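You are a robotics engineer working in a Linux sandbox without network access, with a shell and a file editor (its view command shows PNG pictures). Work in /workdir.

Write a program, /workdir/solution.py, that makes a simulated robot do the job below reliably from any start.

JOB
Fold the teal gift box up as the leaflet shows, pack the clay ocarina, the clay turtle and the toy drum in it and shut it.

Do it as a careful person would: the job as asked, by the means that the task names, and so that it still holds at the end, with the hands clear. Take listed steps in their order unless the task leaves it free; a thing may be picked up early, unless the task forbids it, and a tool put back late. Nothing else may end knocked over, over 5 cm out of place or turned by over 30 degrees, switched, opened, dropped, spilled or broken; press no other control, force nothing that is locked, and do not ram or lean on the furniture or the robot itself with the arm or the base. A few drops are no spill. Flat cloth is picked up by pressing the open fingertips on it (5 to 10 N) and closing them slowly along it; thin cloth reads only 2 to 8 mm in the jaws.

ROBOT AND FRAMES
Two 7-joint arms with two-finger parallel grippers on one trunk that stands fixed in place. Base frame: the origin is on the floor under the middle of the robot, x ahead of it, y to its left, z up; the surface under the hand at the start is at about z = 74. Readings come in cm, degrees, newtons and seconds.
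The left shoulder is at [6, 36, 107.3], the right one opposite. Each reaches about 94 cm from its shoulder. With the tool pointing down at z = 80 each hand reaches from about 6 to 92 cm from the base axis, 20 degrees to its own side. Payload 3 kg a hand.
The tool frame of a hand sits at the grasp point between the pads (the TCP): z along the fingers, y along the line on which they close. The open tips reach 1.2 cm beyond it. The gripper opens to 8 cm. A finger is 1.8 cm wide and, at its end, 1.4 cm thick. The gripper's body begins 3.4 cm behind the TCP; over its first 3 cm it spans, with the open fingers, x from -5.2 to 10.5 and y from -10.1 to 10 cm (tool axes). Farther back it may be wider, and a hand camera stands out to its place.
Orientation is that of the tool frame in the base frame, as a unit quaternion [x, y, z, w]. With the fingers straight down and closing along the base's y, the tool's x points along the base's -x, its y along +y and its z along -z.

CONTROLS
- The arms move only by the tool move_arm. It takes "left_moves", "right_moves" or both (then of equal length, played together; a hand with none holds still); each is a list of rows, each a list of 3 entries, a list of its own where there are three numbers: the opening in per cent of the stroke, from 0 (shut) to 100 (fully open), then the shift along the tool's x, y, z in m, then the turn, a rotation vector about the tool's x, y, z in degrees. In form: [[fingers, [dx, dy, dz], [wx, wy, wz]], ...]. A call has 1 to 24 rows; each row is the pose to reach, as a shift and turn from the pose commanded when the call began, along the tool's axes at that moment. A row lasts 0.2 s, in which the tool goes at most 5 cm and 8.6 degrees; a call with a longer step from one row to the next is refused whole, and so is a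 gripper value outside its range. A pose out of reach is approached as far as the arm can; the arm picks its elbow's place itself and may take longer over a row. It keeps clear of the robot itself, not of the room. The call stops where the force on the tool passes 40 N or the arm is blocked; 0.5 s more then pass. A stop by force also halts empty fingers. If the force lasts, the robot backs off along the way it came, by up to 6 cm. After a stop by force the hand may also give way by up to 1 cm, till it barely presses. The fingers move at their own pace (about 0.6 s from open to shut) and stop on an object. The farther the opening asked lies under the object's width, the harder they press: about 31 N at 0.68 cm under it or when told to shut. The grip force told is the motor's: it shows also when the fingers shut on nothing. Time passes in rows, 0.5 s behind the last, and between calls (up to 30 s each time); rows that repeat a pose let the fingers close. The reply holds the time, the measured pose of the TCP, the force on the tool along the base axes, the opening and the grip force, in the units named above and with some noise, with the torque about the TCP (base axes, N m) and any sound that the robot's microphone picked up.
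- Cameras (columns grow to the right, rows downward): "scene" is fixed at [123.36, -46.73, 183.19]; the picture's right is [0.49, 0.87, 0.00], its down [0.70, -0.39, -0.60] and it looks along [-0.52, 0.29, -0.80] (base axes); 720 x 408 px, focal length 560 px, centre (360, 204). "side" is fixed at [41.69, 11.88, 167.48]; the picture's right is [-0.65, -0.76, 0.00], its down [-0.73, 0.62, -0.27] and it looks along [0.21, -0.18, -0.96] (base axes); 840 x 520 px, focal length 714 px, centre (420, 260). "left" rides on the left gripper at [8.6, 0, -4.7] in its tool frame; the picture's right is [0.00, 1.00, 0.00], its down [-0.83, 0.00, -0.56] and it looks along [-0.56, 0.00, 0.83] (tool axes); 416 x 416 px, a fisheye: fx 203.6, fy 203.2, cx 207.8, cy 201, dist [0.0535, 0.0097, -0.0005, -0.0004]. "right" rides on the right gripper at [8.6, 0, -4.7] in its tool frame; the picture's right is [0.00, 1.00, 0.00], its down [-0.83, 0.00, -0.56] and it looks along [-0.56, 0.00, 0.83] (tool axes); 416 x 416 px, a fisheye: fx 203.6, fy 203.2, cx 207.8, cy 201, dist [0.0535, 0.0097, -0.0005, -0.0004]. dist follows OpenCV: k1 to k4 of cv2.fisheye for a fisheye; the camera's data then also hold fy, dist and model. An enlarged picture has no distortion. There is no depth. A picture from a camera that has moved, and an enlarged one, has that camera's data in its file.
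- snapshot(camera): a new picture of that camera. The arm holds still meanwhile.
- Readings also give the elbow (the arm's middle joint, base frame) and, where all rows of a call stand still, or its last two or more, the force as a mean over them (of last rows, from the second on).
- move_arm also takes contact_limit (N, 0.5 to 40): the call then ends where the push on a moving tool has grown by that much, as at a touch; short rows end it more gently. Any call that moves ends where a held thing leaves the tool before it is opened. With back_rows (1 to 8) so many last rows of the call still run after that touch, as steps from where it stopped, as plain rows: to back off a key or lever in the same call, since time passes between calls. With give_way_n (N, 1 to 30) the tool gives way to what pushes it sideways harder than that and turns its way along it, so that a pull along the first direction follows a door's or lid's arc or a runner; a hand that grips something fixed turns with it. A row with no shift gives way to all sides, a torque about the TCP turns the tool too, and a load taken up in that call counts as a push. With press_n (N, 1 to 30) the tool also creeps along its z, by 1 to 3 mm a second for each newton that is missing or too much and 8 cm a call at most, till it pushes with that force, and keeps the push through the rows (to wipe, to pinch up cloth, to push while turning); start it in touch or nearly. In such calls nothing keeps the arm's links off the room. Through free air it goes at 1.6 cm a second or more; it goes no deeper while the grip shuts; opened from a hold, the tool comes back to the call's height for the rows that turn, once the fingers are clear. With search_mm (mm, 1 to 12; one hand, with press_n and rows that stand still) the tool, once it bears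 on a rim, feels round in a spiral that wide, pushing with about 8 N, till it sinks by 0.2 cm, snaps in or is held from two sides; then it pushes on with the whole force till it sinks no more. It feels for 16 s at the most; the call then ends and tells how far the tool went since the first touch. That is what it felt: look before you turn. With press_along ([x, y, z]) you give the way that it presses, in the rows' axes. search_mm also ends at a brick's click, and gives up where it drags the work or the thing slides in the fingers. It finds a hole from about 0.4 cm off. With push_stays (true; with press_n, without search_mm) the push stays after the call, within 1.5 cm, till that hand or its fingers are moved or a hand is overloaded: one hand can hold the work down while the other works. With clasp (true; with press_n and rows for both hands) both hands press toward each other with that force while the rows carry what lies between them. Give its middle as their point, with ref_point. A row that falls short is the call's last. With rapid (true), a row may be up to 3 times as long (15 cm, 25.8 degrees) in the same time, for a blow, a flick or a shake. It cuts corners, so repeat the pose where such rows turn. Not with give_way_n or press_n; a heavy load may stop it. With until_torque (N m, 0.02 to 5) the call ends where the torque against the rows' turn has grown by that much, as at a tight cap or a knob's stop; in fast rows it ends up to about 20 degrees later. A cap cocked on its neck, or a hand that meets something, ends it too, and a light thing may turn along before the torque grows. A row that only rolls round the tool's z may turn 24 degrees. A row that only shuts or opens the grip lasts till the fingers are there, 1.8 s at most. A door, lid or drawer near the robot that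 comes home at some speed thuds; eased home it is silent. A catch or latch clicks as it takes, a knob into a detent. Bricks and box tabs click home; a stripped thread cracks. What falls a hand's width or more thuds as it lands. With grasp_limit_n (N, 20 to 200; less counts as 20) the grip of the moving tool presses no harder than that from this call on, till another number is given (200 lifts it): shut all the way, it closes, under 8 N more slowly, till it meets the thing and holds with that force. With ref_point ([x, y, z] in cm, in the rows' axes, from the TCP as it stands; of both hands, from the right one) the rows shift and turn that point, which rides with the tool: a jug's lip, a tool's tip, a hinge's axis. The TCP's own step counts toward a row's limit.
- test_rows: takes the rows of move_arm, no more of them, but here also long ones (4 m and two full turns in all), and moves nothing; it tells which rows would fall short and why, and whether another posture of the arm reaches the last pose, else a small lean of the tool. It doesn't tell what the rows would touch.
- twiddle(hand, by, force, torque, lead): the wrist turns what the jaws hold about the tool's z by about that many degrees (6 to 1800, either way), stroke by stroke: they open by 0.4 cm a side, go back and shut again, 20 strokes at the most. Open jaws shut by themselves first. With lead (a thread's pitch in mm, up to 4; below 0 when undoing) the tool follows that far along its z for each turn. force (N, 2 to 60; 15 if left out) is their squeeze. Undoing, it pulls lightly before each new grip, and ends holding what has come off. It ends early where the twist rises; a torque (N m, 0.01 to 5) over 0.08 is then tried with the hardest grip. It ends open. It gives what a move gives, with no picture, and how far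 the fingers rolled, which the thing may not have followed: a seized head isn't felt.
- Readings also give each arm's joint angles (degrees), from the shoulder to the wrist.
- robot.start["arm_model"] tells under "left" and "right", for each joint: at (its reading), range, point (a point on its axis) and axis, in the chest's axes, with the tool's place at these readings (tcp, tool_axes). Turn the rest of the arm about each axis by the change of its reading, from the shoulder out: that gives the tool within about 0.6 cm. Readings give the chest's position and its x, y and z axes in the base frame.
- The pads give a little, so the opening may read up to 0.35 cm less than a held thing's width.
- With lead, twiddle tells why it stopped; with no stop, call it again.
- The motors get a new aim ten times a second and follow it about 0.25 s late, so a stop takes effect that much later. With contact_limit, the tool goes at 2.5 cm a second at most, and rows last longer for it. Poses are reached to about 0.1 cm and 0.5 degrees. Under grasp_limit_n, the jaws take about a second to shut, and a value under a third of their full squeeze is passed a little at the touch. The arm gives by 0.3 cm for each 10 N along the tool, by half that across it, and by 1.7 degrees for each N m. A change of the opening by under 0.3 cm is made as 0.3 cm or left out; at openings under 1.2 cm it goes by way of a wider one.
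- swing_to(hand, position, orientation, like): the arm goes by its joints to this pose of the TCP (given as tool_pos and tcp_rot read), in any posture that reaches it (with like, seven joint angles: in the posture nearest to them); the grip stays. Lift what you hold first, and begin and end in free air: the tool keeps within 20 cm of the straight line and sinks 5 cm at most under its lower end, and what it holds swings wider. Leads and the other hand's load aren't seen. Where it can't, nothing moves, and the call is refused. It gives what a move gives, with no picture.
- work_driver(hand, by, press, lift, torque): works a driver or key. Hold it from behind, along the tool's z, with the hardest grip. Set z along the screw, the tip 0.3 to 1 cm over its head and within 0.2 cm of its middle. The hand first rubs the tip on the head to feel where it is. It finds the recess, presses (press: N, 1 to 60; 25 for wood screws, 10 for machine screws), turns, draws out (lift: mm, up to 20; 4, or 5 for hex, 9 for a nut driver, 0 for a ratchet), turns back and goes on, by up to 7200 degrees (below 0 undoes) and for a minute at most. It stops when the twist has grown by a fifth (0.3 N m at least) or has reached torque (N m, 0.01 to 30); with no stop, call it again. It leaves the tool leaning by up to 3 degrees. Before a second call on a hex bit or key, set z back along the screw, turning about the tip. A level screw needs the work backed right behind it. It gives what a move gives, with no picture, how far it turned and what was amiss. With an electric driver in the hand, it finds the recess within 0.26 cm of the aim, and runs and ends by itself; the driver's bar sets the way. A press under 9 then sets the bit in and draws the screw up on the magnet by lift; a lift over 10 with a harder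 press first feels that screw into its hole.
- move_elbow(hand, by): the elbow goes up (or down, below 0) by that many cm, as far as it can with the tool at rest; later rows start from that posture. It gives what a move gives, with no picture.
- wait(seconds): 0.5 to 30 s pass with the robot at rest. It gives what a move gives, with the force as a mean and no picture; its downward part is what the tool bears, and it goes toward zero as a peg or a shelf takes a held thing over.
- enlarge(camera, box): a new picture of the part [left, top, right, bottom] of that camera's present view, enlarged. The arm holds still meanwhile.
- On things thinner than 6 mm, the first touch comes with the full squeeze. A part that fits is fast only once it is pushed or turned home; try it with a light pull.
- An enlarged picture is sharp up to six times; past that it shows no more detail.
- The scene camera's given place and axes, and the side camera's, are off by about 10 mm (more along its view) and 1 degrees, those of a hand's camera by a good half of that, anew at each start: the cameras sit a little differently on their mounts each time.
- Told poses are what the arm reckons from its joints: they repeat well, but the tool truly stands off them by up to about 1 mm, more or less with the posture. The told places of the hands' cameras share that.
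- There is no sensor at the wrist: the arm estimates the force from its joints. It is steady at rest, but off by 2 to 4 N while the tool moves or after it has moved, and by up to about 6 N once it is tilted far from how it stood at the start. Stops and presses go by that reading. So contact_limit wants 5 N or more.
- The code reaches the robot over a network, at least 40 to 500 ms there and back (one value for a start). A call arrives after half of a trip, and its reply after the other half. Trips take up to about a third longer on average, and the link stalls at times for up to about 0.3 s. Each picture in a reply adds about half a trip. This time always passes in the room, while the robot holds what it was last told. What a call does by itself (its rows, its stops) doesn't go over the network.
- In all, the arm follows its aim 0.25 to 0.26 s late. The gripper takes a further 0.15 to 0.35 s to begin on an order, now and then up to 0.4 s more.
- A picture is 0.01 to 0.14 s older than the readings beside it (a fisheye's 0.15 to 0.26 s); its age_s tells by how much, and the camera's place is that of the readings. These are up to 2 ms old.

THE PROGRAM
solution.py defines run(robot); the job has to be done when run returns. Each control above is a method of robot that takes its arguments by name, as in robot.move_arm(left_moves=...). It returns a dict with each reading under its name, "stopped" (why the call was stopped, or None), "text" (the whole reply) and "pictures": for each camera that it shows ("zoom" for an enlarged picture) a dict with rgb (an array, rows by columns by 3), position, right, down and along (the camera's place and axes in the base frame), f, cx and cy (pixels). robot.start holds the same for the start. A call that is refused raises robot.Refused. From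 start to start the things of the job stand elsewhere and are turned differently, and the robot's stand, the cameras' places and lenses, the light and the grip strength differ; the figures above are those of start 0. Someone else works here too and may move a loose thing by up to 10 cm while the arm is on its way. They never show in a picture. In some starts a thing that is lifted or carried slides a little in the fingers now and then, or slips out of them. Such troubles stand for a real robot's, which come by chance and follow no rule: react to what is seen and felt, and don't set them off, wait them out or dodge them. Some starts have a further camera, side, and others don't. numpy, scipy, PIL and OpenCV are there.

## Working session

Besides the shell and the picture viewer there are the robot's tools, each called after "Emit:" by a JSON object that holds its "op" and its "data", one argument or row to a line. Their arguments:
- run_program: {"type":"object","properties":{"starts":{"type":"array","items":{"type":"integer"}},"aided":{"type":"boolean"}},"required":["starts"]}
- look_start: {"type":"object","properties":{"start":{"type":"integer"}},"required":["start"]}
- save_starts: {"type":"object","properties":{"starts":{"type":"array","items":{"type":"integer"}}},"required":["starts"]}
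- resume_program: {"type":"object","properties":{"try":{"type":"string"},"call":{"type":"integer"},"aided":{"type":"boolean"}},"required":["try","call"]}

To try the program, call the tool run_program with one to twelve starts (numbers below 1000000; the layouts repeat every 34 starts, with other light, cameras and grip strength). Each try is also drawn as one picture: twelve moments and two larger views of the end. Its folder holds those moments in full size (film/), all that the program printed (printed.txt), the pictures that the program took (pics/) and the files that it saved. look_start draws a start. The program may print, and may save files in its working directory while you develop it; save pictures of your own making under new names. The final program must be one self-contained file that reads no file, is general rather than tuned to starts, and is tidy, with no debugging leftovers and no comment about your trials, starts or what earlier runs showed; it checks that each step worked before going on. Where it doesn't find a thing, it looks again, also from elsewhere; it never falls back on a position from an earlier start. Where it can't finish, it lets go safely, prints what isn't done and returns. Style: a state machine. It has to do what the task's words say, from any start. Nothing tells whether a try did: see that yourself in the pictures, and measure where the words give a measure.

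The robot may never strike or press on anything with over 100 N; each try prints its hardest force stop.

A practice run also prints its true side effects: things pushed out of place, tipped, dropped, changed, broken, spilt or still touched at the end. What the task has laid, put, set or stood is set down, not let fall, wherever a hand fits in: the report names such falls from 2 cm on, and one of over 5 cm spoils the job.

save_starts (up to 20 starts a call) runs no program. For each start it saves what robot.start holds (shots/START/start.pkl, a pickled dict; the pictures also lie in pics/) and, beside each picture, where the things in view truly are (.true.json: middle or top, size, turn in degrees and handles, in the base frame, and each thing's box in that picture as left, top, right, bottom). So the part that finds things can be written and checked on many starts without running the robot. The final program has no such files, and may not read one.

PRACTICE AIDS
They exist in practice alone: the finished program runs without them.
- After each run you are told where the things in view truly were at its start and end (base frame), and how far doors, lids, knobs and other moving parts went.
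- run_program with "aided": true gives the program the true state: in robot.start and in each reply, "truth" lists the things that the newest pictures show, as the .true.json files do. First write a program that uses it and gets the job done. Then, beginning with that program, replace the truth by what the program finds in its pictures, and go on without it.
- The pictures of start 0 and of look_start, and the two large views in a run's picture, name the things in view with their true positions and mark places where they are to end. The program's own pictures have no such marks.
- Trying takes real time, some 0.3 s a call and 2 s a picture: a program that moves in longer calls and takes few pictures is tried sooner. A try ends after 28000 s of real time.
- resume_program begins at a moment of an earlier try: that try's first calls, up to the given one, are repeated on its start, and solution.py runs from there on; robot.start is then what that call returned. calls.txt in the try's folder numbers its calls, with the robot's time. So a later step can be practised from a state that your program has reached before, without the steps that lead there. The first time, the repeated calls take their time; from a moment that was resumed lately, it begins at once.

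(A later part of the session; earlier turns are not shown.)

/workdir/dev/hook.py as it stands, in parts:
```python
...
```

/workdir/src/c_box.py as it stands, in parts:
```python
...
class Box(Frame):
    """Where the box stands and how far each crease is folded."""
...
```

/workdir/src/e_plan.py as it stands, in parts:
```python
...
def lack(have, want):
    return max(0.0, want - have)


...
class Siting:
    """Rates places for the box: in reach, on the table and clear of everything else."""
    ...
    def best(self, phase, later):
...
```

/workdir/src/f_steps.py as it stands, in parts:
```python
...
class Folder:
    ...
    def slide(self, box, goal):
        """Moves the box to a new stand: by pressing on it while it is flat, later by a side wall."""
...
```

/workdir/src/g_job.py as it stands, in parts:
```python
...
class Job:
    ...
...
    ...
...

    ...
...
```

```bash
        arms.go(hand, *[sweeping(*point) for point in ((-11, 7.6), (-9, 8), (-6, 7.9), (-3.5, 7), (-3, 5.8), (-3, 4.5),
                                                       (-3.2, 3.2), (-3.6, 2.1))], step=0.45)
        arms.go(hand, *map(pinching, np.repeat((3.6, 2.8, 2.0, 1.6, 1.2, 0.8), 3)), grasp_limit_n=30)
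        thickness = arms.grip(hand, pinching(0), 30)
        arms.go(hand, *[pinching(3)] * 3, over(pinching(3), 14))
        arms.go(other, *[holding(2, 4)] * 3, over(holding(2, 4), 14))
        if not 0.7 < thickness < 1.15:
            raise Failed('the inner wall does not lie against the front wall')

    def click_tabs(self, box):
        """Presses on the wall top over each tab. Tells whether the tabs were heard to go home."""
        arms, hand = self.arms, roles(box)[0]
        for u in (4, -4):
            pose = box.pose((u * SIDE[hand], -6.7, WALL + 0.3), 90)
            arms.go(hand, over(pose, 12), lifted(pose, 0.9))
            arms.touch(hand, lifted(pose, -0.6), step=0.15)
            arms.press(hand, 16)
            arms.go(hand, arms.raised(hand, 3))

    def lid_holder(self, box, hand, y, angle, clear=0.0):
        """The pose that holds the lid at y while it slopes by that angle."""
        s, radius = SIDE[hand], y - END_AT
        point = vec(END_AT, 0.45) + radius * unit(angle) + clear * unit(angle + 90)
        return box.pose((4.4 * s, *point), outward(hand), 10, -s * min(angle, 30), 4)

    def hold_lid(self, box, hand, y, slope=0.0):
        """Presses the lid, which may slope up, flat to the table."""
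        way = [self.lid_holder(box, hand, y, angle) for angle in steps(slope + 12, 5, 4)]
        self.arms.go(hand, over(way[0], 18), *way)
        self.hold(hand, self.lid_holder(box, hand, y, 0, 0.15), 24)

    def release_lid(self, box, hand, y, slope):
        self.arms.go(hand, *[self.lid_holder(box, hand, y, angle) for angle in steps(0, slope + 8, 3)],
                     self.lid_holder(box, hand, y, slope + 8, 8))

    def hold_front(self, box, hand, lean):
        """Holds the tray down by one finger on the front wall's top."""
        pose = box.pose((6 * SIDE[hand], -7, WALL + 0.45), 270, lean, 0, 8, aside=-4.7 * SIDE[hand])
        self.arms.go(hand, over(pose, 16))
        self.hold(hand, pose, 15)

    def bend_flap(self, box, at=FLAP_AT):
        """Folds the flap just past upright: it has to stay springy to hold the lid shut. The lid must be held."""
        hand = roles(box)[1]
        head, crease = outward(hand), Crease(box, 90, at, FLAP, (4.4 * SIDE[hand], 0))
        self.arms.go(hand, crease.finger_back(FLAP + 1.5, 16, head))
        if box.folds['flap'] < 14:
            self.lift_edge(hand, crease, head, 0.4)
        self.push_over(hand, crease, lambda out, z, angle: crease.finger_back(
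            out, z, head, np.interp(angle, (15, 50, 100), (8, 15, 10)), np.interp(angle, (50, 90), (0, 8))), 100)

    def raise_back(self, box):
        """Grips the flap and carries the back wall upright by it, then lets the lid sink back."""
        arms, (other, hand) = self.arms, roles(box)
        s = SIDE[hand]

        def carried(angle, bend=0.0, opening=0.0):
            tilt = np.interp(angle, (0, 40), (0, 12))
            point = vec(END_AT, SKIN) + WALL * unit(angle) + (LID - 0.05) * unit(angle + bend) + 1.5 * unit(90 + tilt)
            return box.pose((3 * s, point[0] + opening / 8, point[1]), outward(hand), 10, -s * tilt, opening)

        self.hold_front(box, other, 15)
        arms.go(hand, over(carried(0, 0, 8), 14), carried(0, 0, 8), *[carried(0, 0, o) for o in steps(8, 1, 0.5)])
        self.take_wall(hand, carried(0))
        arms.go(hand, *[carried(angle, min(6, 0.3 * angle)) for angle in steps(0, 92, 2)])
        arms.go(hand, *map(carried, steps(92, 32, 4)))
        arms.go(hand, carried(32, 0, 3), *[carried(32, 0, 7)] * 2, lifted(carried(32, 0, 7), 7))

    def fold_lid_parts(self, box, flap, wings):
        """With the lid pressed flat, folds the flap and the wings. The wings go right over, to stay upright."""
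        slope = box.folds['back wall'] + box.folds['lid']
        holder, y = None, 16.8
        if flap:
            holder = roles(box)[0]
            self.hold_lid(box, holder, y, slope)
            self.bend_flap(box, FLAP_AT - 0.15)
        for hand in wings:
            if holder != OTHER[hand]:
                y = 19
                self.hold_lid(box, OTHER[hand], y, 0 if holder else slope)
                holder = OTHER[hand]
                self.arms.go(hand, over(self.arms.aim[hand], 12) if self.arms.tips(hand)[2] < TABLE + 12
                             else self.arms.aim[hand])
            crease = Crease(box, outward(hand), WING_AT, WING, (0, 20.2))
            if box.folds[hand + ' wing'] < 14:
                self.lift_edge(hand, crease, 90, 0.27)
            else:
                self.arms.go(hand, crease.finger_side(WING + 1, 14, 9))
            self.push_over(hand, crease, lambda out, z, _: crease.finger_side(out, z, 9), 165, 14)
        self.arms.go(OTHER[holder], box.pose((-18 * SIDE[holder], 14, 16), outward(OTHER[holder])))
        self.release_lid(box, holder, y, slope)

    def shut(self, box):
        """Swings the lid over by its flap, bends the flap in against a backstop and pushes the lid home."""
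        arms, (other, hand) = self.arms, roles(box)
        s = SIDE[hand]

        def on_lid(back, lid, inset):
            return vec(END_AT, SKIN) + WALL * unit(back) + (LID - inset) * unit(back + lid) + SKIN * unit(back + lid - 90)

        def on_flap(back, lid, flap, out):
            return (on_lid(back, lid, 0) - SKIN * unit(back + lid - 90)
                    + out * unit(back + lid + flap) + SKIN * unit(back + lid + flap - 90))

        def pose(point, tilt, opening, aside):
            return box.pose((3 * s, *point), outward(hand), 8, s * tilt, opening, aside=s * aside)

        def pushing(back, lid, flap, tilt, opening):
            pad = back + lid + flap > 180 - tilt
            return pose(on_flap(back, lid, flap, 3.4 - FINGER * pad), tilt, opening, -opening / 2 - FINGER * (not pad))

        def tucking(back, lid, flap, inset, hover):
            point = on_flap(back, lid, flap, 2.2)
            span = point - on_lid(back, lid, inset) - hover * unit(back + lid - 90)
            return pose(point, np.degrees(np.arctan2(span[1], -span[0])), np.linalg.norm(span), -np.linalg.norm(span) / 2)

        def closing(back, lid, tilt, opening):
            return pose(on_lid(back, lid, 2.6), tilt, opening, opening / 2)

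        def through(shape, *keys, **options):
            way = []
            for a, b in zip(vec(*keys), vec(*keys[1:])):
                count = int(max(abs(sum(b[:2] - a[:2])) / 2.5, abs(b[2] - a[2]) / 5)) + 1
                way += [shape(*a + (b - a) * share) for share in steps(0, 1, 1 / count)]
            return arms.go(hand, *way, **options)

        def backstop(y, z, u=0.0, lean=33):
            return box.pose((s * u, y, z), 90, lean, 0, 8)

        back, lid, flap = (box.folds[name] for name in ('back wall', 'lid', 'flap'))
        first, last = (back, lid, flap, 10, 2), (89, 54, 57, -16, 3.6)
        if back + lid < 110:
            self.hold_front(box, other, 22)
            behind = pushing(*first)._replace(place=pushing(*first).place + 1.5 * box.axes[:, 1])
            arms.go(hand, lifted(behind, 8), behind, pushing(*first))
            keys = [(back + 6, lid + 5, flap + 8, 12, 2), (48, 16, 60, 15, 3), (70, 22, 62, 15, 3.6)]
            through(pushing, first, keys[0], *[key for key in keys[1:] if sum(key[:2]) > back + lid + 18],
                    (88, 30, 61, 10, 3.6))
            arms.go(other, arms.raised(other, 1), box.pose((-14 * s, -9, 9), 270, 22, 0, 8, aside=4.7 * s))
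            through(pushing, (88, 30, 61, 10, 3.6), last)
        else:
            arms.go(hand, lifted(pushing(*last), 12))
            arms.go(hand, pushing(*last), step=0.6)
        arms.go(other, box.pose((-26 * s, 2, 14), outward(other), opening=8), backstop(14, 12, -22, 10),
                backstop(12.5, 6), backstop(10, 4))
        arms.go(other, backstop(8.05, 4), step=0.4)
        through(tucking, (89, 54, 57, 0.8, 0.8), (89, 56, 70, 1.2, 0.7), (89, 58, 85, 1.8, 0.4), (89, 60, 107, 2.4, 0.2),
                (89, 68, 107, 2.6, 0))
        jammed = through(tucking, (89, 68, 107, 2.6, 0), (89, 77, 107, 2.6, 0), contact_limit=14)
        if not jammed:
            through(closing, (89, 77, -35, 3.1), (89, 78, -12, 4), (89, 80, 5, 4.6))
        arms.go(other, backstop(11, 4.2), backstop(14, 14, -20, 10))
        if jammed:
            raise Failed('the flap caught on the front wall')
        through(closing, (89, 80, 5, 4.6), (88.5, 86, 5, 4.6), (88.5, 92.5, 4, 4.6), step=0.2)
        arms.go(hand, arms.raised(hand, 1.5), step=0.4)


EOF
cat > src/g_job.py <<'EOF'
# ---------------------------------------------------------------- the job

WIDE, CLOSE = [53, 46, 363, 356], [128, 116, 288, 276]      # parts of a hand camera's picture
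SIDES = ['left side', 'right side']
EARS = [hand + end for hand in HANDS for end in (' back ear', ' front ear')]
FRONT = ['front wall', 'wall top', 'inner wall']
TOP = ['back wall', 'lid', 'flap', 'left wing', 'right wing']
OVERVIEWS = [{'left': ((62, 15, 30), 180, -34), 'right': ((59, -15, 30), 180, -34)},
             {'left': ((64, 8, 29), 0, 0), 'right': ((67, -24, 29), 0, 0)},
             {'left': ((70, 12, 30), 90, -10), 'right': ((70, -18, 30), 270, 10)}]


class Job:
    """The state machine. Each state acts, looks at the result and names the state that follows."""

    def __init__(self, robot):
        self.robot = robot
        self.arms = Arms(robot)
        self.folder = Folder(self.arms)
        self.mounts = {hand: np.zeros(6) for hand in HANDS}
        self.box = self.desk = None
        self.toys = {}
        self.loose = []         # creases that may have moved since the last look
        self.expected = {}      # where the step under way should leave them

    # -- looking

    def view(self, hand, part=WIDE):
        picture = self.robot.enlarge(camera=hand, box=part)['pictures']['zoom']
        view = View(hand, picture, self.arms.measured(hand).axes)
        view.mount(self.mounts[hand])
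        return view

    def rise(self):
        """Takes both hands straight up, clear of the box."""
        low = [hand for hand in HANDS if self.arms.tips(hand)[2] < TABLE + 15]
        if low:
            self.arms.move({hand: [over(self.arms.aim[hand], 16)] for hand in low})

    def views_from(self, poses):
        self.rise()
        self.arms.move({hand: [pose] * 3 for hand, pose in poses.items()})
        return [self.view(hand) for hand in HANDS]

    def overview(self, index):
        return self.views_from({hand: Frame(0, 0).pose(*spot, opening=8) for hand, spot in OVERVIEWS[index].items()})

    def views_of_box(self):
        span = self.box.local(self.box.refolded(self.expected).edges())[:, 1]
        return self.views_from({hand: self.box.pose((15 * SIDE[hand], (span.min() + span.max()) / 2, 28),
                                                    outward(hand), opening=8) for hand in HANDS})

    def match(self, views):
        """The box that explains these views best, starting from what was last seen and what was expected."""
        guesses = [self.box.refolded(self.expected), self.box][:2 if self.expected else 1]
        best = min((fit_box(views, guess, self.loose) for guess in guesses), key=lambda box: misfit(views, box))
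        if misfit(views, best) > 0.06:
            found = [fit_box(views, box, self.loose) for guess in guesses for box in search_box(views, guess.folds)]
            best = min([best, *found], key=lambda box: misfit(views, box))
        return best

    def look(self):
        """Finds the box and the toys anew. A box that has moved far is looked at again from its new place."""
        for attempt in range(4):
            views = self.views_of_box() if attempt != 2 else self.overview(0)
            found = self.match(views)
            good = misfit(views, found) < 0.15
            moved = np.linalg.norm((found.origin - self.box.origin))
            if good:
                self.box, self.expected = found, {}
                self.see_toys(views)
                if moved < 5 and attempt != 2:
                    return
        raise Failed('the box is not to be made out')

    def see_toys(self, views):
        """Notes where the toys are; one that these views don't show keeps its place."""
        seen = {name: find_toy(views, kind, self.desk, self.box) for name, kind in KINDS.items()}
        self.toys.update({name: toy for name, toy in seen.items() if toy})
        return [name for name, toy in seen.items() if toy]

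    def folded(self, names, least):
        return all(self.box.folds[name] > least for name in names)

    # -- states

    def survey(self):
        """Finds the flat blank, and by it the true mounts of the cameras; then the table and the toys."""
        views = self.overview(0)
        found = search_box(views, {})
        if not found:
            found = search_box(self.overview(2), {})
        if not found:
            raise Failed('the blank is not in sight')
        self.box = min(found, key=lambda box: misfit(views, box))
        views += self.views_of_box() + self.overview(1)
        box, mounts = calibrate(views, self.box)
        if max(np.median(np.abs(view.gaps(box, view.skyline(box)))) for view in views) > 0.8:
            raise Failed('the views of the blank disagree')
        self.box, self.mounts, self.desk = box, mounts, Desk(views, box)
        self.see_toys(views)
        return 'sides'

    def site(self, phase, *later):
        """Slides the box if the phase can't be done where it stands. Tells whether it had to."""
        siting = Siting(self.box, self.desk, self.toys)
        now = siting.trouble(self.box.stand, phase) + lack(6, abs(self.box.stand[2] - siting.yaw))
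        if now < (1.2 if self.loose else 0.01):
            return False
        goal = siting.best(phase, later)
        if siting.trouble(goal, phase) > now - 0.8 and self.loose:
            return False
        self.folder.slide(self.box, goal)
        self.box = Box(*goal, self.box.folds)
        self.look()
        return True

    def sides(self):
        sited = self.site('tray', 'lid', 'shut')
        self.loose = SIDES
        if sited:
            return 'sides'
        flat = [hand for hand in ('right', 'left') if not self.folded([hand + ' side'], 12)]
        if flat:
            self.expected = {hand + ' side': 20 for hand in flat}
            for hand in flat:
                self.folder.start_side(self.box, hand)
        else:
            self.expected = dict.fromkeys(SIDES, 82)
            self.folder.fold_sides(self.box)
        self.look()
        return 'ears' if self.folded(SIDES, 73) else 'sides'

    def ears(self):
        self.loose = SIDES + EARS
        for hand in ('right', 'left'):
            ends = {end: hand + name for end, name in ((1, ' back ear'), (-1, ' front ear'))
                    if not self.folded([hand + name], 62)}
            if ends:
                if not self.site('tray', 'lid', 'shut'):
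                    self.expected = dict.fromkeys(ends.values(), 84)
                    self.folder.fold_ears(self.box, hand, ends)
                    self.look()
                return 'ears'
        return 'front wall'

    def front_wall(self):
        self.loose = SIDES + FRONT
        folds = self.box.folds
        if folds['front wall'] > 22:
            return 'inner wall'
        if self.site('tray', 'lid', 'shut'):
            return 'front wall'
        if folds['wall top'] + folds['inner wall'] < 30:
            self.expected = {'wall top': 32, 'inner wall': 13}
            self.folder.curl_front(self.box)
        else:
            self.expected = {'front wall': 40}
            self.folder.raise_front(self.box)
        self.look()
        return 'front wall'

    def inner_wall(self):
        self.expected = dict.fromkeys(SIDES + EARS + FRONT, 90)
        self.folder.lock_front(self.box)
        self.box, self.loose = self.box.refolded(self.expected), SIDES + ['front wall']
        self.look()
        return 'tabs' if self.folded(['front wall'], 80) else 'inner wall'

    def tabs(self):
        self.folder.click_tabs(self.box)
        self.look()
        return 'back wall' if self.arms.clicks else 'inner wall'

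    def back_wall(self):
        self.loose = TOP
        if self.folded(['back wall'], 13):
            return 'lid parts'
        if self.site('lid', 'shut'):
            return 'back wall'
        if not self.folded(['flap'], 30):
            self.expected = {'flap': 50}
            self.folder.hold_lid(self.box, roles(self.box)[0], 16.8)
            self.folder.bend_flap(self.box)
        else:
            self.expected = {'back wall': 23, 'lid': 8, 'flap': 30}
            self.folder.raise_back(self.box)
        self.look()
        return 'back wall'

    def lid_parts(self):
        flap = not self.folded(['flap'], 42)
        wings = [hand for hand in roles(self.box) if not self.folded([hand + ' wing'], 86)]
        if not flap and not wings:
            return 'pack'
        if not self.site('lid', 'shut'):
            self.expected = {'flap': 50, 'left wing': 97, 'right wing': 97}
            self.folder.fold_lid_parts(self.box, flap, wings)
            self.look()
        return 'lid parts'

    def unpacked(self):
        return [name for name in KINDS if name not in self.toys or not stowed(name, self.toys[name], self.box, 0.4)]

    def pack(self):
        if not self.unpacked():
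            return 'shut'
        name = self.unpacked()[0]
        if name not in self.toys:
            if not any(name in self.see_toys(self.overview(index)) for index in range(len(OVERVIEWS))):
                raise Failed('the %s is not in sight' % name)
        else:
            self.lay_in(name, *self.pick_up(name))
            self.look()
        return 'pack'

    def surroundings(self, name):
        others = {other: toy for other, toy in self.toys.items() if other != name}
        return others, np.vstack([self.desk.obstacles, self.box.edges(), toy_points(others)])

    def pick_up(self, name):
        """Goes to the toy, takes a last close look at it and grips it. Gives the hand and where it is to go."""
        arms = self.arms
        others, points = self.surroundings(name)
        slots = {hand: slot(name, hand, self.box, others, points) for hand in HANDS}
        ways = grasps(name, self.toys[name], points)
        hand = min(ways, key=lambda hand: ways[hand][0] + slots[hand][0])
        pose = ways[hand][1]
        self.folder.stand_aside(OTHER[hand])
        above = pose._replace(place=pose.place - 9 * pose.axes[:, 2])
        arms.go(hand, over(above, 20), above, above, above)
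        planned = self.toys.pop(name)
        toy = find_toy([self.view(hand, CLOSE)], KINDS[name], self.desk, self.box)
        if toy:
            self.toys[name] = toy
        if not toy or np.linalg.norm(toy.place - planned.place) > 1.5:
            raise Failed('the %s is not where it was seen' % name)
        pose = pose._replace(place=pose.place + toy.place - planned.place)
        arms.go(hand, pose._replace(place=pose.place - 2.8 * pose.axes[:, 2]), step=2.5)
        if arms.touch(hand, pose, step=0.5) and arms.aim[hand].place[2] > pose.place[2] + 0.7:
            raise Failed('the fingers met something beside the %s' % name)
        if arms.grip(hand, arms.aim[hand], 22) < 2.5:
            raise Failed('the %s was missed' % name)
        return hand, slots[hand][1]

    def lay_in(self, name, hand, goal):
        arms, width = self.arms, self.arms.opening(hand)
        _, points = self.surroundings(name)
        start, goal = arms.aim[hand], goal._replace(opening=0.0)
        for height in np.arange(7.5, 18, 1.5):
            way = [over(start, height), over(goal, height)]
            if all(clearance(pose._replace(opening=width), points, KINDS[name].radius) > 1
                   for pose in arms.between(hand, *way)):
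                break
        del self.toys[name]
        arms.go(hand, *way, step=2.5, turn=7)
        arms.go(hand, lifted(goal, 1.5), step=1.5)
        if arms.opening(hand) < 2.5:
            raise Failed('the %s has slipped out' % name)
        arms.touch(hand, lifted(goal, -0.6), step=0.25)
        arms.go(hand, *[arms.aim[hand]._replace(opening=min(8.0, arms.opening(hand) + 0.9))] * 4)
        arms.go(hand, arms.raised(hand, 6), step=1.5)

    def is_shut(self):
        return self.box.folds['back wall'] + self.box.folds['lid'] > 174

    def shut(self):
        if self.site('shut'):
            return 'shut'
        self.expected = {'back wall': 89, 'lid': 91, 'flap': 90}
        self.folder.shut(self.box)
        self.look()
        return 'done' if self.is_shut() else 'shut'

    # -- running

    def let_go(self):
        """After a mishap: opens the fingers a little and lifts both hands clear."""
        for hand in HANDS:
            try:
                if self.arms.tips(hand)[2] < TABLE + 15:
                    eased = self.arms.raised(hand, 0, min(8.0, self.arms.opening(hand) + 1))
                    self.arms.go(hand, eased, eased, over(eased, 16), step=2)
            except (Failed, self.robot.Refused) as error:
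                print('While letting go:', error)

    def run(self, state='survey'):
        visits = Counter()
        while state != 'done':
            visits[state] += 1
            if visits[state] > VISITS[state]:
                self.let_go()
                print('Not done:', ', '.join(list(VISITS)[list(VISITS).index(state):]))
                return
            try:
                if self.arms.upset and self.desk:
                    self.look()
                self.arms.upset = False
                state = getattr(self, state.replace(' ', '_'))()
            except (Failed, self.robot.Refused) as error:
                print('Trouble with %s: %s' % (state, error))
                self.let_go()
                self.arms.upset = True
        print('The box is folded, packed and shut.')


VISITS = {'survey': 4, 'sides': 9, 'ears': 8, 'front wall': 8, 'inner wall': 4, 'tabs': 3, 'back wall': 9,
          'lid parts': 6, 'pack': 14, 'shut': 5}


def run(robot):
    Job(robot).run()
EOF
python3 - <<'EOF'
p='/workdir/src/b_arms.py'; s=open(p).read()
s=s.replace("        self.stale = set()\n","        self.stale = set()      # hands whose aim was last taken from a reading under load\n        self.clicks = 0\n        self.upset = False\n")
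s=s.replace("        stop = self.reply['stopped'] or ''\n","        self.clicks += sum(line.count('click') for line in self.reply['text'].splitlines() if line.startswith('heard'))\n        stop = self.reply['stopped'] or ''\n")
s=s.replace('''    def _rows(self, ways, step, turn):
        """Cuts the ways into short rows, the same number for each hand."""
        rows = {hand: [] for hand in ways}
        last = {hand: self.aim[hand] for hand in ways}
''','''    def between(self, hand, start, end):
        return self._rows({hand: [end]}, 2, 15, {hand: start})[hand]

    def _rows(self, ways, step, turn, starts):
        """Cuts the ways into short rows, the same number for each hand."""
        rows = {hand: [] for hand in ways}
        last = dict(starts)
''').replace("rows = self._rows(ways, step, turn)","rows = self._rows(ways, step, turn, self.aim)")
open(p,'w').write(s)
p='/workdir/src/a_head.py'; s=open(p).read()
s=s.replace("from collections import namedtuple","from collections import Counter, namedtuple"); open(p,'w').write(s)
EOF
cat > dev/hook.py <<'EOF'


# ======== development hook (not part of the final program)
import pickle, base64, traceback, time
np.set_printoptions(precision=2, suppress=True, linewidth=200)
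LOG=open('log.txt','w',buffering=1)
_print=print
def log(*a): LOG.write(' '.join(str(x) for x in a)+'\n')
def print(*a): log('##',*a); _print(*a)
SHORT={n:''.join(w[0] for w in n.split()) for n in CREASES}; SHORT.update({'lid':'l','flap':'f'})
class Spy:
    def __init__(s,robot):
        s.r=robot; s.start=robot.start; s.Refused=robot.Refused; s.T={}; s.fresh=set(); s.n=CALL0; s.job=None; s.take(robot.start); s.time=robot.start.get('time_s',0)
    def take(s,r):
        for t in r.get('truth',[]): s.T[t['name']]=t; s.fresh.add(t['name'])
        s.time=r.get('time_s',getattr(s,'time',0)); return r
    def folds(s,only=None):
        b=s.T.get('teal gift box'); out={}
        if not b: return out
        for n,t in s.T.items():
            if 'now' in t and n.startswith('teal gift box ') and (only is None or n in only):
                k=n[14:].replace('lid wing','wing').replace('lid flap','flap')
                if b['yaw']>0: k=k.replace('left','L').replace('right','left').replace('L','right')
                out[k]=t['now']
        return out
    def enlarge(s,**k): s.n+=1; return s.take(s.r.enlarge(**k))
    def wait(s,**k): s.n+=1; return s.take(s.r.wait(**k))
    def move_arm(s,**k):
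        s.n+=1; before=s.folds(); r=s.take(s.r.move_arm(**k)); j=s.job; o=''
        who=[f.name for f in traceback.extract_stack()[:-1] if f.name not in ('go','move','_send','run','<module>','state','<genexpr>')][-2:]
        for h in HANDS:
            if h+'_moves' in k or np.linalg.norm(r[h+'_contact_force'])>30:
                F=j.box or Frame(0,0); R=Rotation.from_quat(r[h+'_tcp_rot']).as_matrix()
                o+=' %s(%.2f %.2f %.2f|%.0f %.0f %.0f|%.1f)'%(h[0].upper(),*F.local(vec(*r[h+'_tool_pos'])+TIP*R[:,2]),*vec(*r[h+'_contact_force'])@F.axes,r[h+'_opening'])
        b=s.T.get('teal gift box')
        if b and j.box:
            p=j.box.local(b['centre'])
            if abs(p[:2]).max()>0.25 or b.get('tilt'): o+=' box %.1f %.1f t%s'%(*p[:2],b.get('tilt'))
        o+=' '+' '.join('%s=%.0f'%(SHORT[n],a) for n,a in s.folds().items() if abs(a-before.get(n,0))>2)
        ex=[l for l in r['text'].split('\n') if l.strip() and not l.startswith(('time_s','left_','right_','chest','left joints','right joints','stops so far'))]
        ex=[l[:110] for l in ex if 'as much' not in l and 'press_n' not in k or l.startswith('heard')]
        log('  %d t%.0f'%(s.n,s.time),'/'.join(who)+('*' if r['stopped'] else ''),o,*ex)
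        return r
def run(robot):
    spy=Spy(robot); job=Job(spy); spy.job=job; state0='survey'; looks=[]
    if RESUME:
        st=pickle.loads(base64.b64decode(RESUME)); state0=st['state']; job.mounts=st['mounts']; job.loose=st['loose']; job.box=Box(*st['stand'],st['folds'])
        job.toys={n:Toy(*t) for n,t in st['toys'].items()}; job.desk=Desk.__new__(Desk); job.desk.__dict__.update(st['desk']); job.arms.clicks=st['clicks']; job.arms.upset=st.get('upset',False)
    view0=job.view
    def view(hand,part=WIDE):
        r=spy.enlarge(camera=hand,box=part); p=r['pictures']['zoom']; v=View(hand,p,job.arms.measured(hand).axes); v.mount(job.mounts[hand])
        v.raw=dict(hand=hand,picture=p,axes=v.tool_axes,mount=job.mounts[hand],n=spy.n)
        if part!=WIDE or job.desk is None: pickle.dump(dict(v.raw,truth=dict(spy.T)),open('view%03d.pkl'%spy.n,'wb'))
        return v
    job.view=view
    match0=job.match
    def match(views):
        t=time.process_time(); b=match0(views); tb=spy.T.get('teal gift box'); tf=spy.folds()
        pickle.dump(dict(views=[v.raw for v in views],stand=job.box.stand,folds=job.box.folds,expected=job.expected,loose=job.loose,truth=dict(spy.T),true_folds=tf),open('look%03d.pkl'%spy.n,'wb'))
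        o='LOOK %d (%.1f %.1f %.1f) mis %.3f cpu %.1f'%(spy.n,*b.stand,misfit(views,b),time.process_time()-t)
        if tb: o+=' err %.2f %.2f %.1f'%(*b.local(tb['centre'])[:2],(b.stand[2]-tb['yaw']+180)%360-180)
        log(o,' '.join('%s=%.0f%s'%(SHORT[n],b.folds[n],'/%.0f'%tf[n] if n in tf else '') for n in job.loose))
        if USE_TRUTH and tb:
            good=np.abs(b.local(tb['centre'])[:2]).max()<0.35 and abs((b.stand[2]-tb['yaw']+180)%360-180)<1.3
            return Box(*(b.stand if good else (*tb['centre'][:2],tb['yaw'])),{**b.folds,**tf})
        return b
    job.match=match
    see0=job.see_toys
    def see(views):
        out=see0(views); log('TOYS',*['%s%s(%.1f %.1f)%s'%(n[-7:].split()[-1][:3],'' if n in out else '?',*job.box.local(t.place)[:2],'e%.1f'%np.linalg.norm(t.place[:2]-spy.T[n]['centre'][:2]) if n in spy.T else '') for n,t in job.toys.items()]); return out
    job.see_toys=see
    def wrap(name):
        fn=getattr(job,name.replace(' ','_'))
        def state():
            log('STATE',name,'call',spy.n,'t%.0f'%spy.time)
            if job.desk: pickle.dump(dict(state=name,mounts=job.mounts,loose=job.loose,stand=job.box.stand,folds=job.box.folds,toys={n:tuple(t) for n,t in job.toys.items()},desk=job.desk.__dict__,clicks=job.arms.clicks),open('ck%03d.pkl'%spy.n,'wb'))
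            nxt=fn()
            if name=='survey': log('DESK',job.desk.near,job.desk.right,job.box.stand,job.mounts,spy.T.get('teal gift box'))
            return 'done' if nxt==STOP_AT else nxt
        setattr(job,name.replace(' ','_'),state)
    for name in VISITS: wrap(name)
    if MAX_TROUBLE:
        go0=job.let_go; count=[0]
        def let_go():
            go0(); count[0]+=1
            if count[0]>=MAX_TROUBLE: job.look(); raise StopIteration
        job.let_go=let_go
    try: job.run(state0)
    except StopIteration: log('STOPPED')
    except Exception: log(traceback.format_exc()); raise
    log('END t%.0f'%spy.time,' '.join('%s=%.0f'%(SHORT[n],a) for n,a in spy.folds().items()))
EOF
cat > build.py <<'EOF'
#!/usr/bin/env python3
"""build.py final | dev [truth] [stop=STATE] [trouble=N] [ck=RUNDIR:CALL]"""
import sys,glob,base64
src=''.join(open(f).read() for f in sorted(glob.glob('/workdir/src/*.py')))
a=sys.argv[1:]; kv=dict(x.split('=') for x in a if '=' in x)
if a[0]=='dev':
    res,c0=None,0
    if 'ck' in kv:
        d,c0=kv['ck'].split(':'); res=base64.b64encode(open('/workdir/runs/%s/ck%03d.pkl'%(d,int(c0)),'rb').read()).decode()
    src+='\n\nUSE_TRUTH=%r; STOP_AT=%r; MAX_TROUBLE=%s; CALL0=%s; RESUME=%r\n'%('truth' in a,kv.get('stop'),kv.get('trouble',0),c0,res)+open('/workdir/dev/hook.py').read()
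compile(src,'solution.py','exec'); open('/workdir/solution.py','w').write(src); print(len(src.splitlines()),'lines')
EOF
chmod +x build.py; ./build.py dev truth trouble=3; python3 -m pyflakes solution.py 2>&1 | head; head -12 runs/036_start5/calls.txt | cut -c1-150
```

```text
1484 lines
python3.13: No module named pyflakes
1 2.0 s move_arm
2 2.1 s snapshot
3 2.3 s enlarge
4 2.5 s snapshot
5 2.7 s enlarge
6 6.2 s move_arm
7 6.3 s snapshot
8 6.5 s enlarge
9 6.8 s snapshot
10 7.0 s enlarge
11 9.3 s move_arm
12 12.1 s move_arm
```

```bash
cd /workdir && python3 - <<'EOF'
p='/workdir/src/g_job.py'; s=open(p).read()
a=s.index("    def site(self"); b=s.index("        flat = [hand for hand in ('right', 'left')")
s=s[:a]+'''    def site(self, phase, *later, always=False):
        """Slides the box if the phase can't well be done where it stands. Tells whether it did."""
        siting = Siting(self.box, self.desk, self.toys)
        trouble = siting.trouble(self.box.stand, phase) + lack(6, abs(self.box.stand[2] - siting.yaw))
        if trouble < 1.2 and not always:
            return False
        goal = siting.best(phase, later)
        if np.abs(goal - self.box.stand).max() < 1.5 or not always and siting.trouble(goal, phase) > trouble - 0.8:
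            return False
        self.folder.slide(self.box, goal)
        self.box = Box(*goal, self.box.folds)
        self.look()
        return True

    def place(self):
        return 'place' if self.site('tray', 'lid', 'shut', always=True) and self.site('tray', 'lid', 'shut') else 'sides'

    def sides(self):
        self.loose = SIDES
        if self.site('tray', 'lid', 'shut'):
            return 'sides'
'''+s[b:]
s=s.replace("        self.see_toys(views)\n        return 'sides'","        self.see_toys(views)\n        return 'place'").replace("{'survey': 4, 'sides': 9,","{'survey': 4, 'place': 4, 'sides': 9,")
open(p,'w').write(s)
EOF
./build.py dev truth trouble=3
cat > lo.sh <<'EOF'
#!/bin/bash
# lo.sh RUN_start [regex]  : summary lines (or those matching) of a run's log
for d in runs/$1*; do echo "== $d"; grep -E "${2:-^(STATE|LOOK|##|END|STOP|Trace|[A-Za-z]*Error)}" $d/log.txt | cut -c1-${3:-200}; done
EOF
chmod +x lo.sh
```

```text
1486 lines
```

Emit:
{"op": "run_program", "data": {
  "starts": [2,15,13,26],
  "aided": true
}}

```text
start 2: the program ran to its end; ended at 326 s after 158 calls; force stops 3, the hardest at 46 N; side effects: none; picture: runs/037_start2/film.png
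truly, at the start (base frame, cm): teal gift box middle [59.5, -3.9, 74.1], turned 91.0 degrees; clay ocarina middle [64.4, 14.5, 75.1], turned -19.0 degrees; teal gift box inside top [59.3, -3.9, 74.3], turned 91.0 degrees; clay turtle middle [65.9, 21.5, 75.1], turned 170.0 degrees; toy drum middle [43.8, 14.4, 75.1], turned 152.0 degrees; leaflet middle [59.8, 38.0, 87.3], turned 5.0 degrees; teal gift box left back ear middle [50.0, -14.4, 74.1], turned to 0.0 degrees (shut 90.0, open 0.0); teal gift box left side middle [59.7, -14.1, 74.1], turned to -0.0 degrees (shut 90.0, open 0.0); teal gift box back wall middle [49.7, -4.2, 74.1], turned to -0.0 degrees (shut 90.0, open 0.0); teal gift box left lid wing middle [40.5, -13.5, 74.1], turned to 0.0 degrees (shut 90.0, open 0.0); teal gift box lid middle [40.5, -4.4, 74.1], turned to 0.0 degrees (shut 90.0, open 0.0); teal gift box left front ear middle [69.5, -13.9, 74.1], turned to -0.0 degrees (shut 90.0, open 0.0); teal gift box right back ear middle [49.5, 6.0, 74.1], turned to 0.0 degrees (shut 90.0, open 0.0); teal gift box front wall middle [69.2, -3.7, 74.1], turned to -0.0 degrees (shut 90.0, open 0.0); teal gift box lid flap middle [31.8, -4.6, 74.1], turned to 0.0 degrees (shut 90.0, open 0.0); teal gift box right lid wing middle [40.0, 4.7, 74.1], turned to 0.0 degrees (shut 90.0, open 0.0)
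truly, at the end (base frame, cm): teal gift box middle [46.4, -0.4, 74.2], turned 83.0 degrees; clay ocarina middle [64.4, 14.5, 75.1], turned -19.0 degrees; teal gift box inside top [46.2, -0.4, 74.3], turned 83.0 degrees; clay turtle middle [65.9, 21.5, 75.1], turned 170.0 degrees; toy drum middle [43.8, 14.4, 75.1], turned 152.0 degrees; teal gift box left back ear middle [38.7, -4.8, 77.1], turned to 84.1 degrees (shut 90.0, open 0.0); teal gift box right back ear middle [39.9, 5.5, 76.9], turned to 84.5 degrees (shut 90.0, open 0.0); teal gift box left side middle [45.5, -8.4, 76.7], turned to 80.9 degrees (shut 90.0, open 0.0); teal gift box right side middle [47.3, 7.4, 76.7], turned to 85.0 degrees (shut 90.0, open 0.0); teal gift box right lid wing middle [28.4, 10.9, 74.2], turned to 1.3 degrees (shut 90.0, open 0.0); teal gift box left lid wing middle [26.2, -7.2, 74.2], turned to 0.1 degrees (shut 90.0, open 0.0); teal gift box left front ear middle [52.9, -6.4, 77.1], turned to 83.7 degrees (shut 90.0, open 0.0); teal gift box back wall middle [36.7, 0.8, 74.1], turned to -0.0 degrees (shut 90.0, open 0.0); teal gift box inner wall middle [56.1, -1.5, 81.0], turned to 52.8 degrees (shut 90.0, open 0.0); teal gift box right front ear middle [54.0, 3.7, 76.9], turned to 84.8 degrees (shut 90.0, open 0.0); teal gift box lid middle [27.6, 1.8, 74.1], turned to 0.0 degrees (shut 90.0, open 0.0)
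truly, parts that move: teal gift box left back ear turns from 90 (shut) to 0 (open) degrees: 0 at the start, -9.7 to 164.2 on the way, 84.1 at the end; teal gift box left side turns from 90 (shut) to 0 (open) degrees: -0 at the start, -0 to 140.6 on the way, 80.9 at the end; teal gift box back wall turns from 90 (shut) to 0 (open) degrees: -0 at the start, -0.1 to -0 on the way, -0 at the end; teal gift box left lid wing turns from 90 (shut) to 0 (open) degrees: 0 at the start, 0 to 0.1 on the way, 0.1 at the end; teal gift box lid turns from 90 (shut) to 0 (open) degrees: 0 at the start, 0 to 0.1 on the way, 0 at the end; teal gift box left front ear turns from 90 (shut) to 0 (open) degrees: -0 at the start, -9.4 to 161.9 on the way, 83.7 at the end; teal gift box right back ear turns from 90 (shut) to 0 (open) degrees: 0 at the start, -24.7 to 163.7 on the way, 84.5 at the end; teal gift box front wall turns from 90 (shut) to 0 (open) degrees: -0 at the start, -0.1 to 88.6 on the way, 50.8 at the end
Trouble with sides: stopped in row 14 (left hand): the force on the tool passed its limit at 40 N (the readings are from after the stop); the commanded pose is now the measured one
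Trouble with inner wall: stopped in row 12 (right hand): the force on the tool passed its limit at 44 N (the readings are from after the stop); the commanded pose is now the measured one
While letting go: the left hand fell short of its pose
Trouble with inner wall: stopped in row 12 (right hand): the force on the tool passed its limit at 46 N (the readings are from after the stop); the commanded pose is now the measured one
While letting go: the left hand fell short of its pose

start 15: the program ran to its end; ended at 116 s after 60 calls; force stops 3, the hardest at 191 N; side effects: none; picture: runs/037_start15/film.png
truly, at the start (base frame, cm): teal gift box middle [53.0, -5.7, 74.1], turned -92.0 degrees; clay ocarina middle [66.3, 11.3, 75.1], turned 101.0 degrees; teal gift box inside top [53.1, -5.7, 74.3], turned -92.0 degrees; clay turtle middle [57.2, 10.2, 75.1], turned 64.0 degrees; toy drum middle [46.3, 12.6, 75.1], turned 154.0 degrees; leaflet middle [55.0, 27.4, 87.3], turned 2.0 degrees; teal gift box right side middle [52.6, -15.9, 74.1], turned to -0.0 degrees (shut 90.0, open 0.0); teal gift box right back ear middle [62.3, -16.3, 74.1], turned to 0.0 degrees (shut 90.0, open 0.0); teal gift box right front ear middle [42.9, -15.6, 74.1], turned to -0.0 degrees (shut 90.0, open 0.0); teal gift box back wall middle [62.7, -6.1, 74.1], turned to -0.0 degrees (shut 90.0, open 0.0); teal gift box front wall middle [43.3, -5.4, 74.1], turned to -0.0 degrees (shut 90.0, open 0.0); teal gift box right lid wing middle [71.9, -15.6, 74.1], turned to 0.0 degrees (shut 90.0, open 0.0); teal gift box wall top middle [40.4, -5.3, 74.1], turned to -0.0 degrees (shut 90.0, open 0.0); teal gift box inner wall middle [37.5, -5.2, 74.1], turned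 to 0.0 degrees (shut 90.0, open 0.0); teal gift box lid middle [71.9, -6.4, 74.1], turned to 0.0 degrees (shut 90.0, open 0.0); teal gift box left side middle [53.4, 4.5, 74.1], turned to -0.0 degrees (shut 90.0, open 0.0)
truly, at the end (base frame, cm): teal gift box middle [44.2, -5.1, 74.2], turned -91.0 degrees; clay ocarina middle [66.3, 11.3, 75.1], turned 101.0 degrees; teal gift box inside top [44.4, -5.1, 74.3], turned -91.0 degrees; clay turtle middle [57.2, 10.2, 75.1], turned 64.0 degrees; toy drum middle [46.3, 12.7, 75.1], turned 152.0 degrees; leaflet middle [55.0, 27.4, 87.3], turned 2.0 degrees; teal gift box right back ear middle [53.7, -15.4, 75.1], turned to 0.1 degrees (shut 90.0, open 0.0); teal gift box right side middle [44.0, -15.2, 75.1], turned to 20.6 degrees (shut 90.0, open 0.0); teal gift box left back ear middle [54.1, 4.9, 74.2], turned to 0.1 degrees (shut 90.0, open 0.0); teal gift box left side middle [44.5, 5.1, 74.2], turned to 0.0 degrees (shut 90.0, open 0.0); teal gift box right front ear middle [34.3, -14.9, 75.0], turned to 0.0 degrees (shut 90.0, open 0.0); teal gift box left lid wing middle [63.7, 3.6, 74.2], turned to 0.0 degrees (shut 90.0, open 0.0); teal gift box right lid wing middle [63.3, -14.7, 74.2], turned to 0.0 degrees (shut 90.0, open 0.0); teal gift box back wall middle [54.0, -5.3, 74.1], turned to -0.0 degrees (shut 90.0, open 0.0); teal gift box left front ear middle [34.7, 5.3, 74.2], turned to 0.0 degrees (shut 90.0, open 0.0); teal gift box lid middle [63.2, -5.5, 74.1], turned to 0.0 degrees (shut 90.0, open 0.0)
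truly, parts that move: teal gift box right side turns from 90 (shut) to 0 (open) degrees: -0 at the start, -0 to 48.7 on the way, 20.6 at the end; teal gift box right back ear turns from 90 (shut) to 0 (open) degrees: 0 at the start, 0 to 0.1 on the way, 0.1 at the end; teal gift box right front ear turns from 90 (shut) to 0 (open) degrees: -0 at the start, -0 to -0 on the way, 0 at the end; teal gift box back wall turns from 90 (shut) to 0 (open) degrees: -0 at the start, -0 to -0 on the way, -0 at the end; teal gift box front wall turns from 90 (shut) to 0 (open) degrees: -0 at the start, -0 to -0 on the way, 0 at the end; teal gift box right lid wing turns from 90 (shut) to 0 (open) degrees: 0 at the start, 0 to 0 on the way, 0 at the end; teal gift box wall top turns from 90 (shut) to 0 (open) degrees: -0 at the start, -0 to -0 on the way, 0 at the end; teal gift box inner wall turns from 90 (shut) to 0 (open) degrees: 0 at the start, 0 to 0 on the way, 0 at the end
Trouble with sides: stopped in row 4 (left hand): the force on the tool passed its limit at 55 N (the readings are from after the stop); the commanded pose is now the measured one
Trouble with sides: stopped in row 4 (left hand): the force on the tool passed its limit at 191 N (the readings are from after the stop); the commanded pose is now the measured one
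Trouble with sides: stopped in row 4 (left hand): the force on the tool passed its limit at 146 N (the readings are from after the stop); the commanded pose is now the measured one

start 13: the program ran to its end; ended at 240 s after 123 calls; force stops 0; side effects: none; picture: runs/037_start13/film.png
truly, at the start (base frame, cm): teal gift box middle [59.4, -13.5, 74.1], turned 119.0 degrees; clay ocarina middle [81.0, 2.2, 75.1], turned -158.0 degrees; teal gift box inside top [59.2, -13.5, 74.3], turned 119.0 degrees; clay turtle middle [57.2, 5.9, 75.1], turned -14.0 degrees; toy drum middle [41.5, 2.3, 75.1], turned -47.0 degrees; teal gift box back wall middle [50.9, -18.2, 74.1], turned to -0.0 degrees (shut 90.0, open 0.0); teal gift box left back ear middle [55.8, -27.1, 74.1], turned to 0.0 degrees (shut 90.0, open 0.0); leaflet middle [54.8, 28.2, 87.3], turned -3.0 degrees; teal gift box lid middle [42.8, -22.6, 74.1], turned to -0.0 degrees (shut 90.0, open 0.0); teal gift box left lid wing middle [46.9, -30.7, 74.1], turned to 0.0 degrees (shut 90.0, open 0.0); teal gift box left side middle [64.3, -22.4, 74.1], turned to -0.0 degrees (shut 90.0, open 0.0); teal gift box right back ear middle [46.0, -9.2, 74.1], turned to 0.0 degrees (shut 90.0, open 0.0); teal gift box right lid wing middle [38.1, -14.7, 74.1], turned to 0.0 degrees (shut 90.0, open 0.0); teal gift box right side middle [54.5, -4.5, 74.1], turned to -0.0 degrees (shut 90.0, open 0.0); teal gift box lid flap middle [35.1, -26.8, 74.1], turned to 0.0 degrees (shut 90.0, open 0.0); teal gift box front wall middle [67.9, -8.8, 74.1], turned to -0.0 degrees (shut 90.0, open 0.0)
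truly, at the end (base frame, cm): teal gift box middle [54.6, -13.4, 74.2], turned 95.0 degrees; clay ocarina middle [81.0, 2.2, 75.1], turned -158.0 degrees; teal gift box inside top [54.4, -13.5, 74.3], turned 95.0 degrees; clay turtle middle [57.2, 5.9, 75.1], turned -14.0 degrees; toy drum middle [41.5, 2.3, 75.1], turned -47.0 degrees; teal gift box left back ear middle [45.9, -24.4, 75.0], turned to 0.0 degrees (shut 90.0, open 0.0); teal gift box left side middle [55.5, -23.5, 75.0], turned to 20.2 degrees (shut 90.0, open 0.0); teal gift box right back ear middle [44.0, -4.2, 74.2], turned to 0.0 degrees (shut 90.0, open 0.0); teal gift box right side middle [53.6, -3.3, 74.2], turned to 0.0 degrees (shut 90.0, open 0.0); teal gift box left front ear middle [65.2, -22.5, 75.0], turned to 0.0 degrees (shut 90.0, open 0.0); teal gift box left lid wing middle [36.3, -24.3, 74.2], turned to 0.0 degrees (shut 90.0, open 0.0); teal gift box right lid wing middle [34.5, -6.2, 74.2], turned to 0.0 degrees (shut 90.0, open 0.0); teal gift box back wall middle [44.9, -14.4, 74.2], turned to 0.0 degrees (shut 90.0, open 0.0); teal gift box right front ear middle [63.3, -2.4, 74.2], turned to 0.0 degrees (shut 90.0, open 0.0); leaflet middle [54.8, 28.2, 87.3], turned -3.0 degrees; teal gift box lid middle [35.7, -15.2, 74.2], turned to -0.0 degrees (shut 90.0, open 0.0)
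truly, parts that move: teal gift box back wall turns from 90 (shut) to 0 (open) degrees: -0 at the start, -0 to -0 on the way, 0 at the end; teal gift box left back ear turns from 90 (shut) to 0 (open) degrees: 0 at the start, 0 to 0 on the way, 0 at the end; teal gift box lid turns from 90 (shut) to 0 (open) degrees: -0 at the start, -0 to -0 on the way, -0 at the end; teal gift box left lid wing turns from 90 (shut) to 0 (open) degrees: 0 at the start, 0 to 0 on the way, 0 at the end; teal gift box left side turns from 90 (shut) to 0 (open) degrees: -0 at the start, -0 to 48.5 on the way, 20.2 at the end; teal gift box right back ear turns from 90 (shut) to 0 (open) degrees: 0 at the start, 0 to 0 on the way, 0 at the end; teal gift box right lid wing turns from 90 (shut) to 0 (open) degrees: 0 at the start, 0 to 0 on the way, 0 at the end; teal gift box right side turns from 90 (shut) to 0 (open) degrees: -0 at the start, -0 to -0 on the way, 0 at the end
Trouble with sides: the left hand fell short of its pose
While letting go: the left hand fell short of its pose
Trouble with sides: the left hand fell short of its pose
While letting go: the left hand fell short of its pose
Trouble with sides: the left hand fell short of its pose
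While letting go: the left hand fell short of its pose

start 26: the program ran to its end; ended at 626 s after 298 calls; force stops 2, the hardest at 58 N; side effects: none; picture: runs/037_start26/film.png
truly, at the start (base frame, cm): teal gift box middle [69.2, -2.0, 74.1], turned 93.0 degrees; clay ocarina middle [89.9, 13.2, 75.1], turned 107.0 degrees; teal gift box inside top [69.0, -2.0, 74.3], turned 93.0 degrees; clay turtle middle [64.6, 16.7, 75.1], turned 131.0 degrees; toy drum middle [56.0, 17.5, 75.1], turned -102.0 degrees; leaflet middle [65.0, 32.3, 87.3], turned 0.0 degrees; teal gift box right lid wing middle [49.5, 6.2, 74.1], turned to 0.0 degrees (shut 90.0, open 0.0); teal gift box left back ear middle [60.0, -12.7, 74.1], turned to 0.0 degrees (shut 90.0, open 0.0); teal gift box right back ear middle [59.0, 7.7, 74.1], turned to 0.0 degrees (shut 90.0, open 0.0); teal gift box left side middle [69.7, -12.2, 74.1], turned to -0.0 degrees (shut 90.0, open 0.0); teal gift box left lid wing middle [50.4, -12.0, 74.1], turned to 0.0 degrees (shut 90.0, open 0.0); teal gift box back wall middle [59.5, -2.5, 74.1], turned to -0.0 degrees (shut 90.0, open 0.0); teal gift box lid middle [50.3, -2.9, 74.1], turned to 0.0 degrees (shut 90.0, open 0.0); teal gift box left front ear middle [79.4, -11.7, 74.1], turned to -0.0 degrees (shut 90.0, open 0.0); teal gift box right side middle [68.7, 8.2, 74.1], turned to -0.0 degrees (shut 90.0, open 0.0); teal gift box lid flap middle [41.5, -3.3, 74.1], turned to 0.0 degrees (shut 90.0, open 0.0)
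truly, at the end (base frame, cm): teal gift box middle [63.0, -3.3, 74.1], turned 91.0 degrees; clay ocarina middle [89.9, 13.2, 75.1], turned 107.0 degrees; teal gift box inside top [62.8, -3.3, 74.3], turned 91.0 degrees; clay turtle middle [64.6, 16.7, 75.1], turned 131.0 degrees; toy drum middle [56.0, 17.5, 75.1], turned -102.0 degrees; teal gift box left lid wing middle [45.9, -10.8, 81.0], turned to 90.6 degrees (shut 90.0, open 0.0); teal gift box right lid wing middle [45.7, 3.6, 81.0], turned to 90.0 degrees (shut 90.0, open 0.0); teal gift box left back ear middle [55.8, -8.3, 76.8], turned to 80.9 degrees (shut 90.0, open 0.0); teal gift box right back ear middle [55.7, 1.4, 76.8], turned to 83.5 degrees (shut 90.0, open 0.0); teal gift box lid flap middle [38.9, -3.7, 84.3], turned to 51.5 degrees (shut 90.0, open 0.0); teal gift box left side middle [63.1, -11.0, 76.7], turned to 88.9 degrees (shut 90.0, open 0.0); teal gift box right side middle [62.8, 4.4, 76.7], turned to 88.8 degrees (shut 90.0, open 0.0); teal gift box lid middle [45.2, -3.6, 79.2], turned to 5.5 degrees (shut 90.0, open 0.0); leaflet middle [65.3, 32.2, 87.3], turned 1.0 degrees; teal gift box back wall middle [53.4, -3.5, 75.1], turned to 22.2 degrees (shut 90.0, open 0.0); teal gift box wall top middle [69.8, -3.2, 79.3], turned to 81.0 degrees (shut 90.0, open 0.0)
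truly, parts that move: teal gift box right lid wing turns from 90 (shut) to 0 (open) degrees: 0 at the start, 0 to 170.9 on the way, 90 at the end; teal gift box left back ear turns from 90 (shut) to 0 (open) degrees: 0 at the start, -10.6 to 159.9 on the way, 80.9 at the end; teal gift box right back ear turns from 90 (shut) to 0 (open) degrees: 0 at the start, -33.2 to 162.6 on the way, 83.5 at the end; teal gift box left side turns from 90 (shut) to 0 (open) degrees: -0 at the start, -0 to 142.5 on the way, 88.9 at the end; teal gift box left lid wing turns from 90 (shut) to 0 (open) degrees: 0 at the start, 0 to 172 on the way, 90.6 at the end; teal gift box back wall turns from 90 (shut) to 0 (open) degrees: -0 at the start, -1.1 to 26.9 on the way, 22.2 at the end; teal gift box lid turns from 90 (shut) to 0 (open) degrees: 0 at the start, -0.1 to 28.8 on the way, 5.5 at the end; teal gift box left front ear turns from 90 (shut) to 0 (open) degrees: -0 at the start, -10.4 to 160.3 on the way, 89.6 at the end
Trouble with lid parts: the left hand fell short of its pose
While letting go: the left hand fell short of its pose
While letting go: stopped in row 1 (right hand): the force on the tool passed its limit at 50 N (the readings are from after the stop); the commanded pose is now the measured one
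Trouble with lid parts: the right hand fell short of its pose
While letting go: stopped in row 1 (left hand): the force on the tool passed its limit at 58 N (the readings are from after the stop); the commanded pose is now the measured one
Trouble with pack: stopped in row 3 (left hand): the arm was blocked (forearm on something outside); the commanded pose is now the measured one
```

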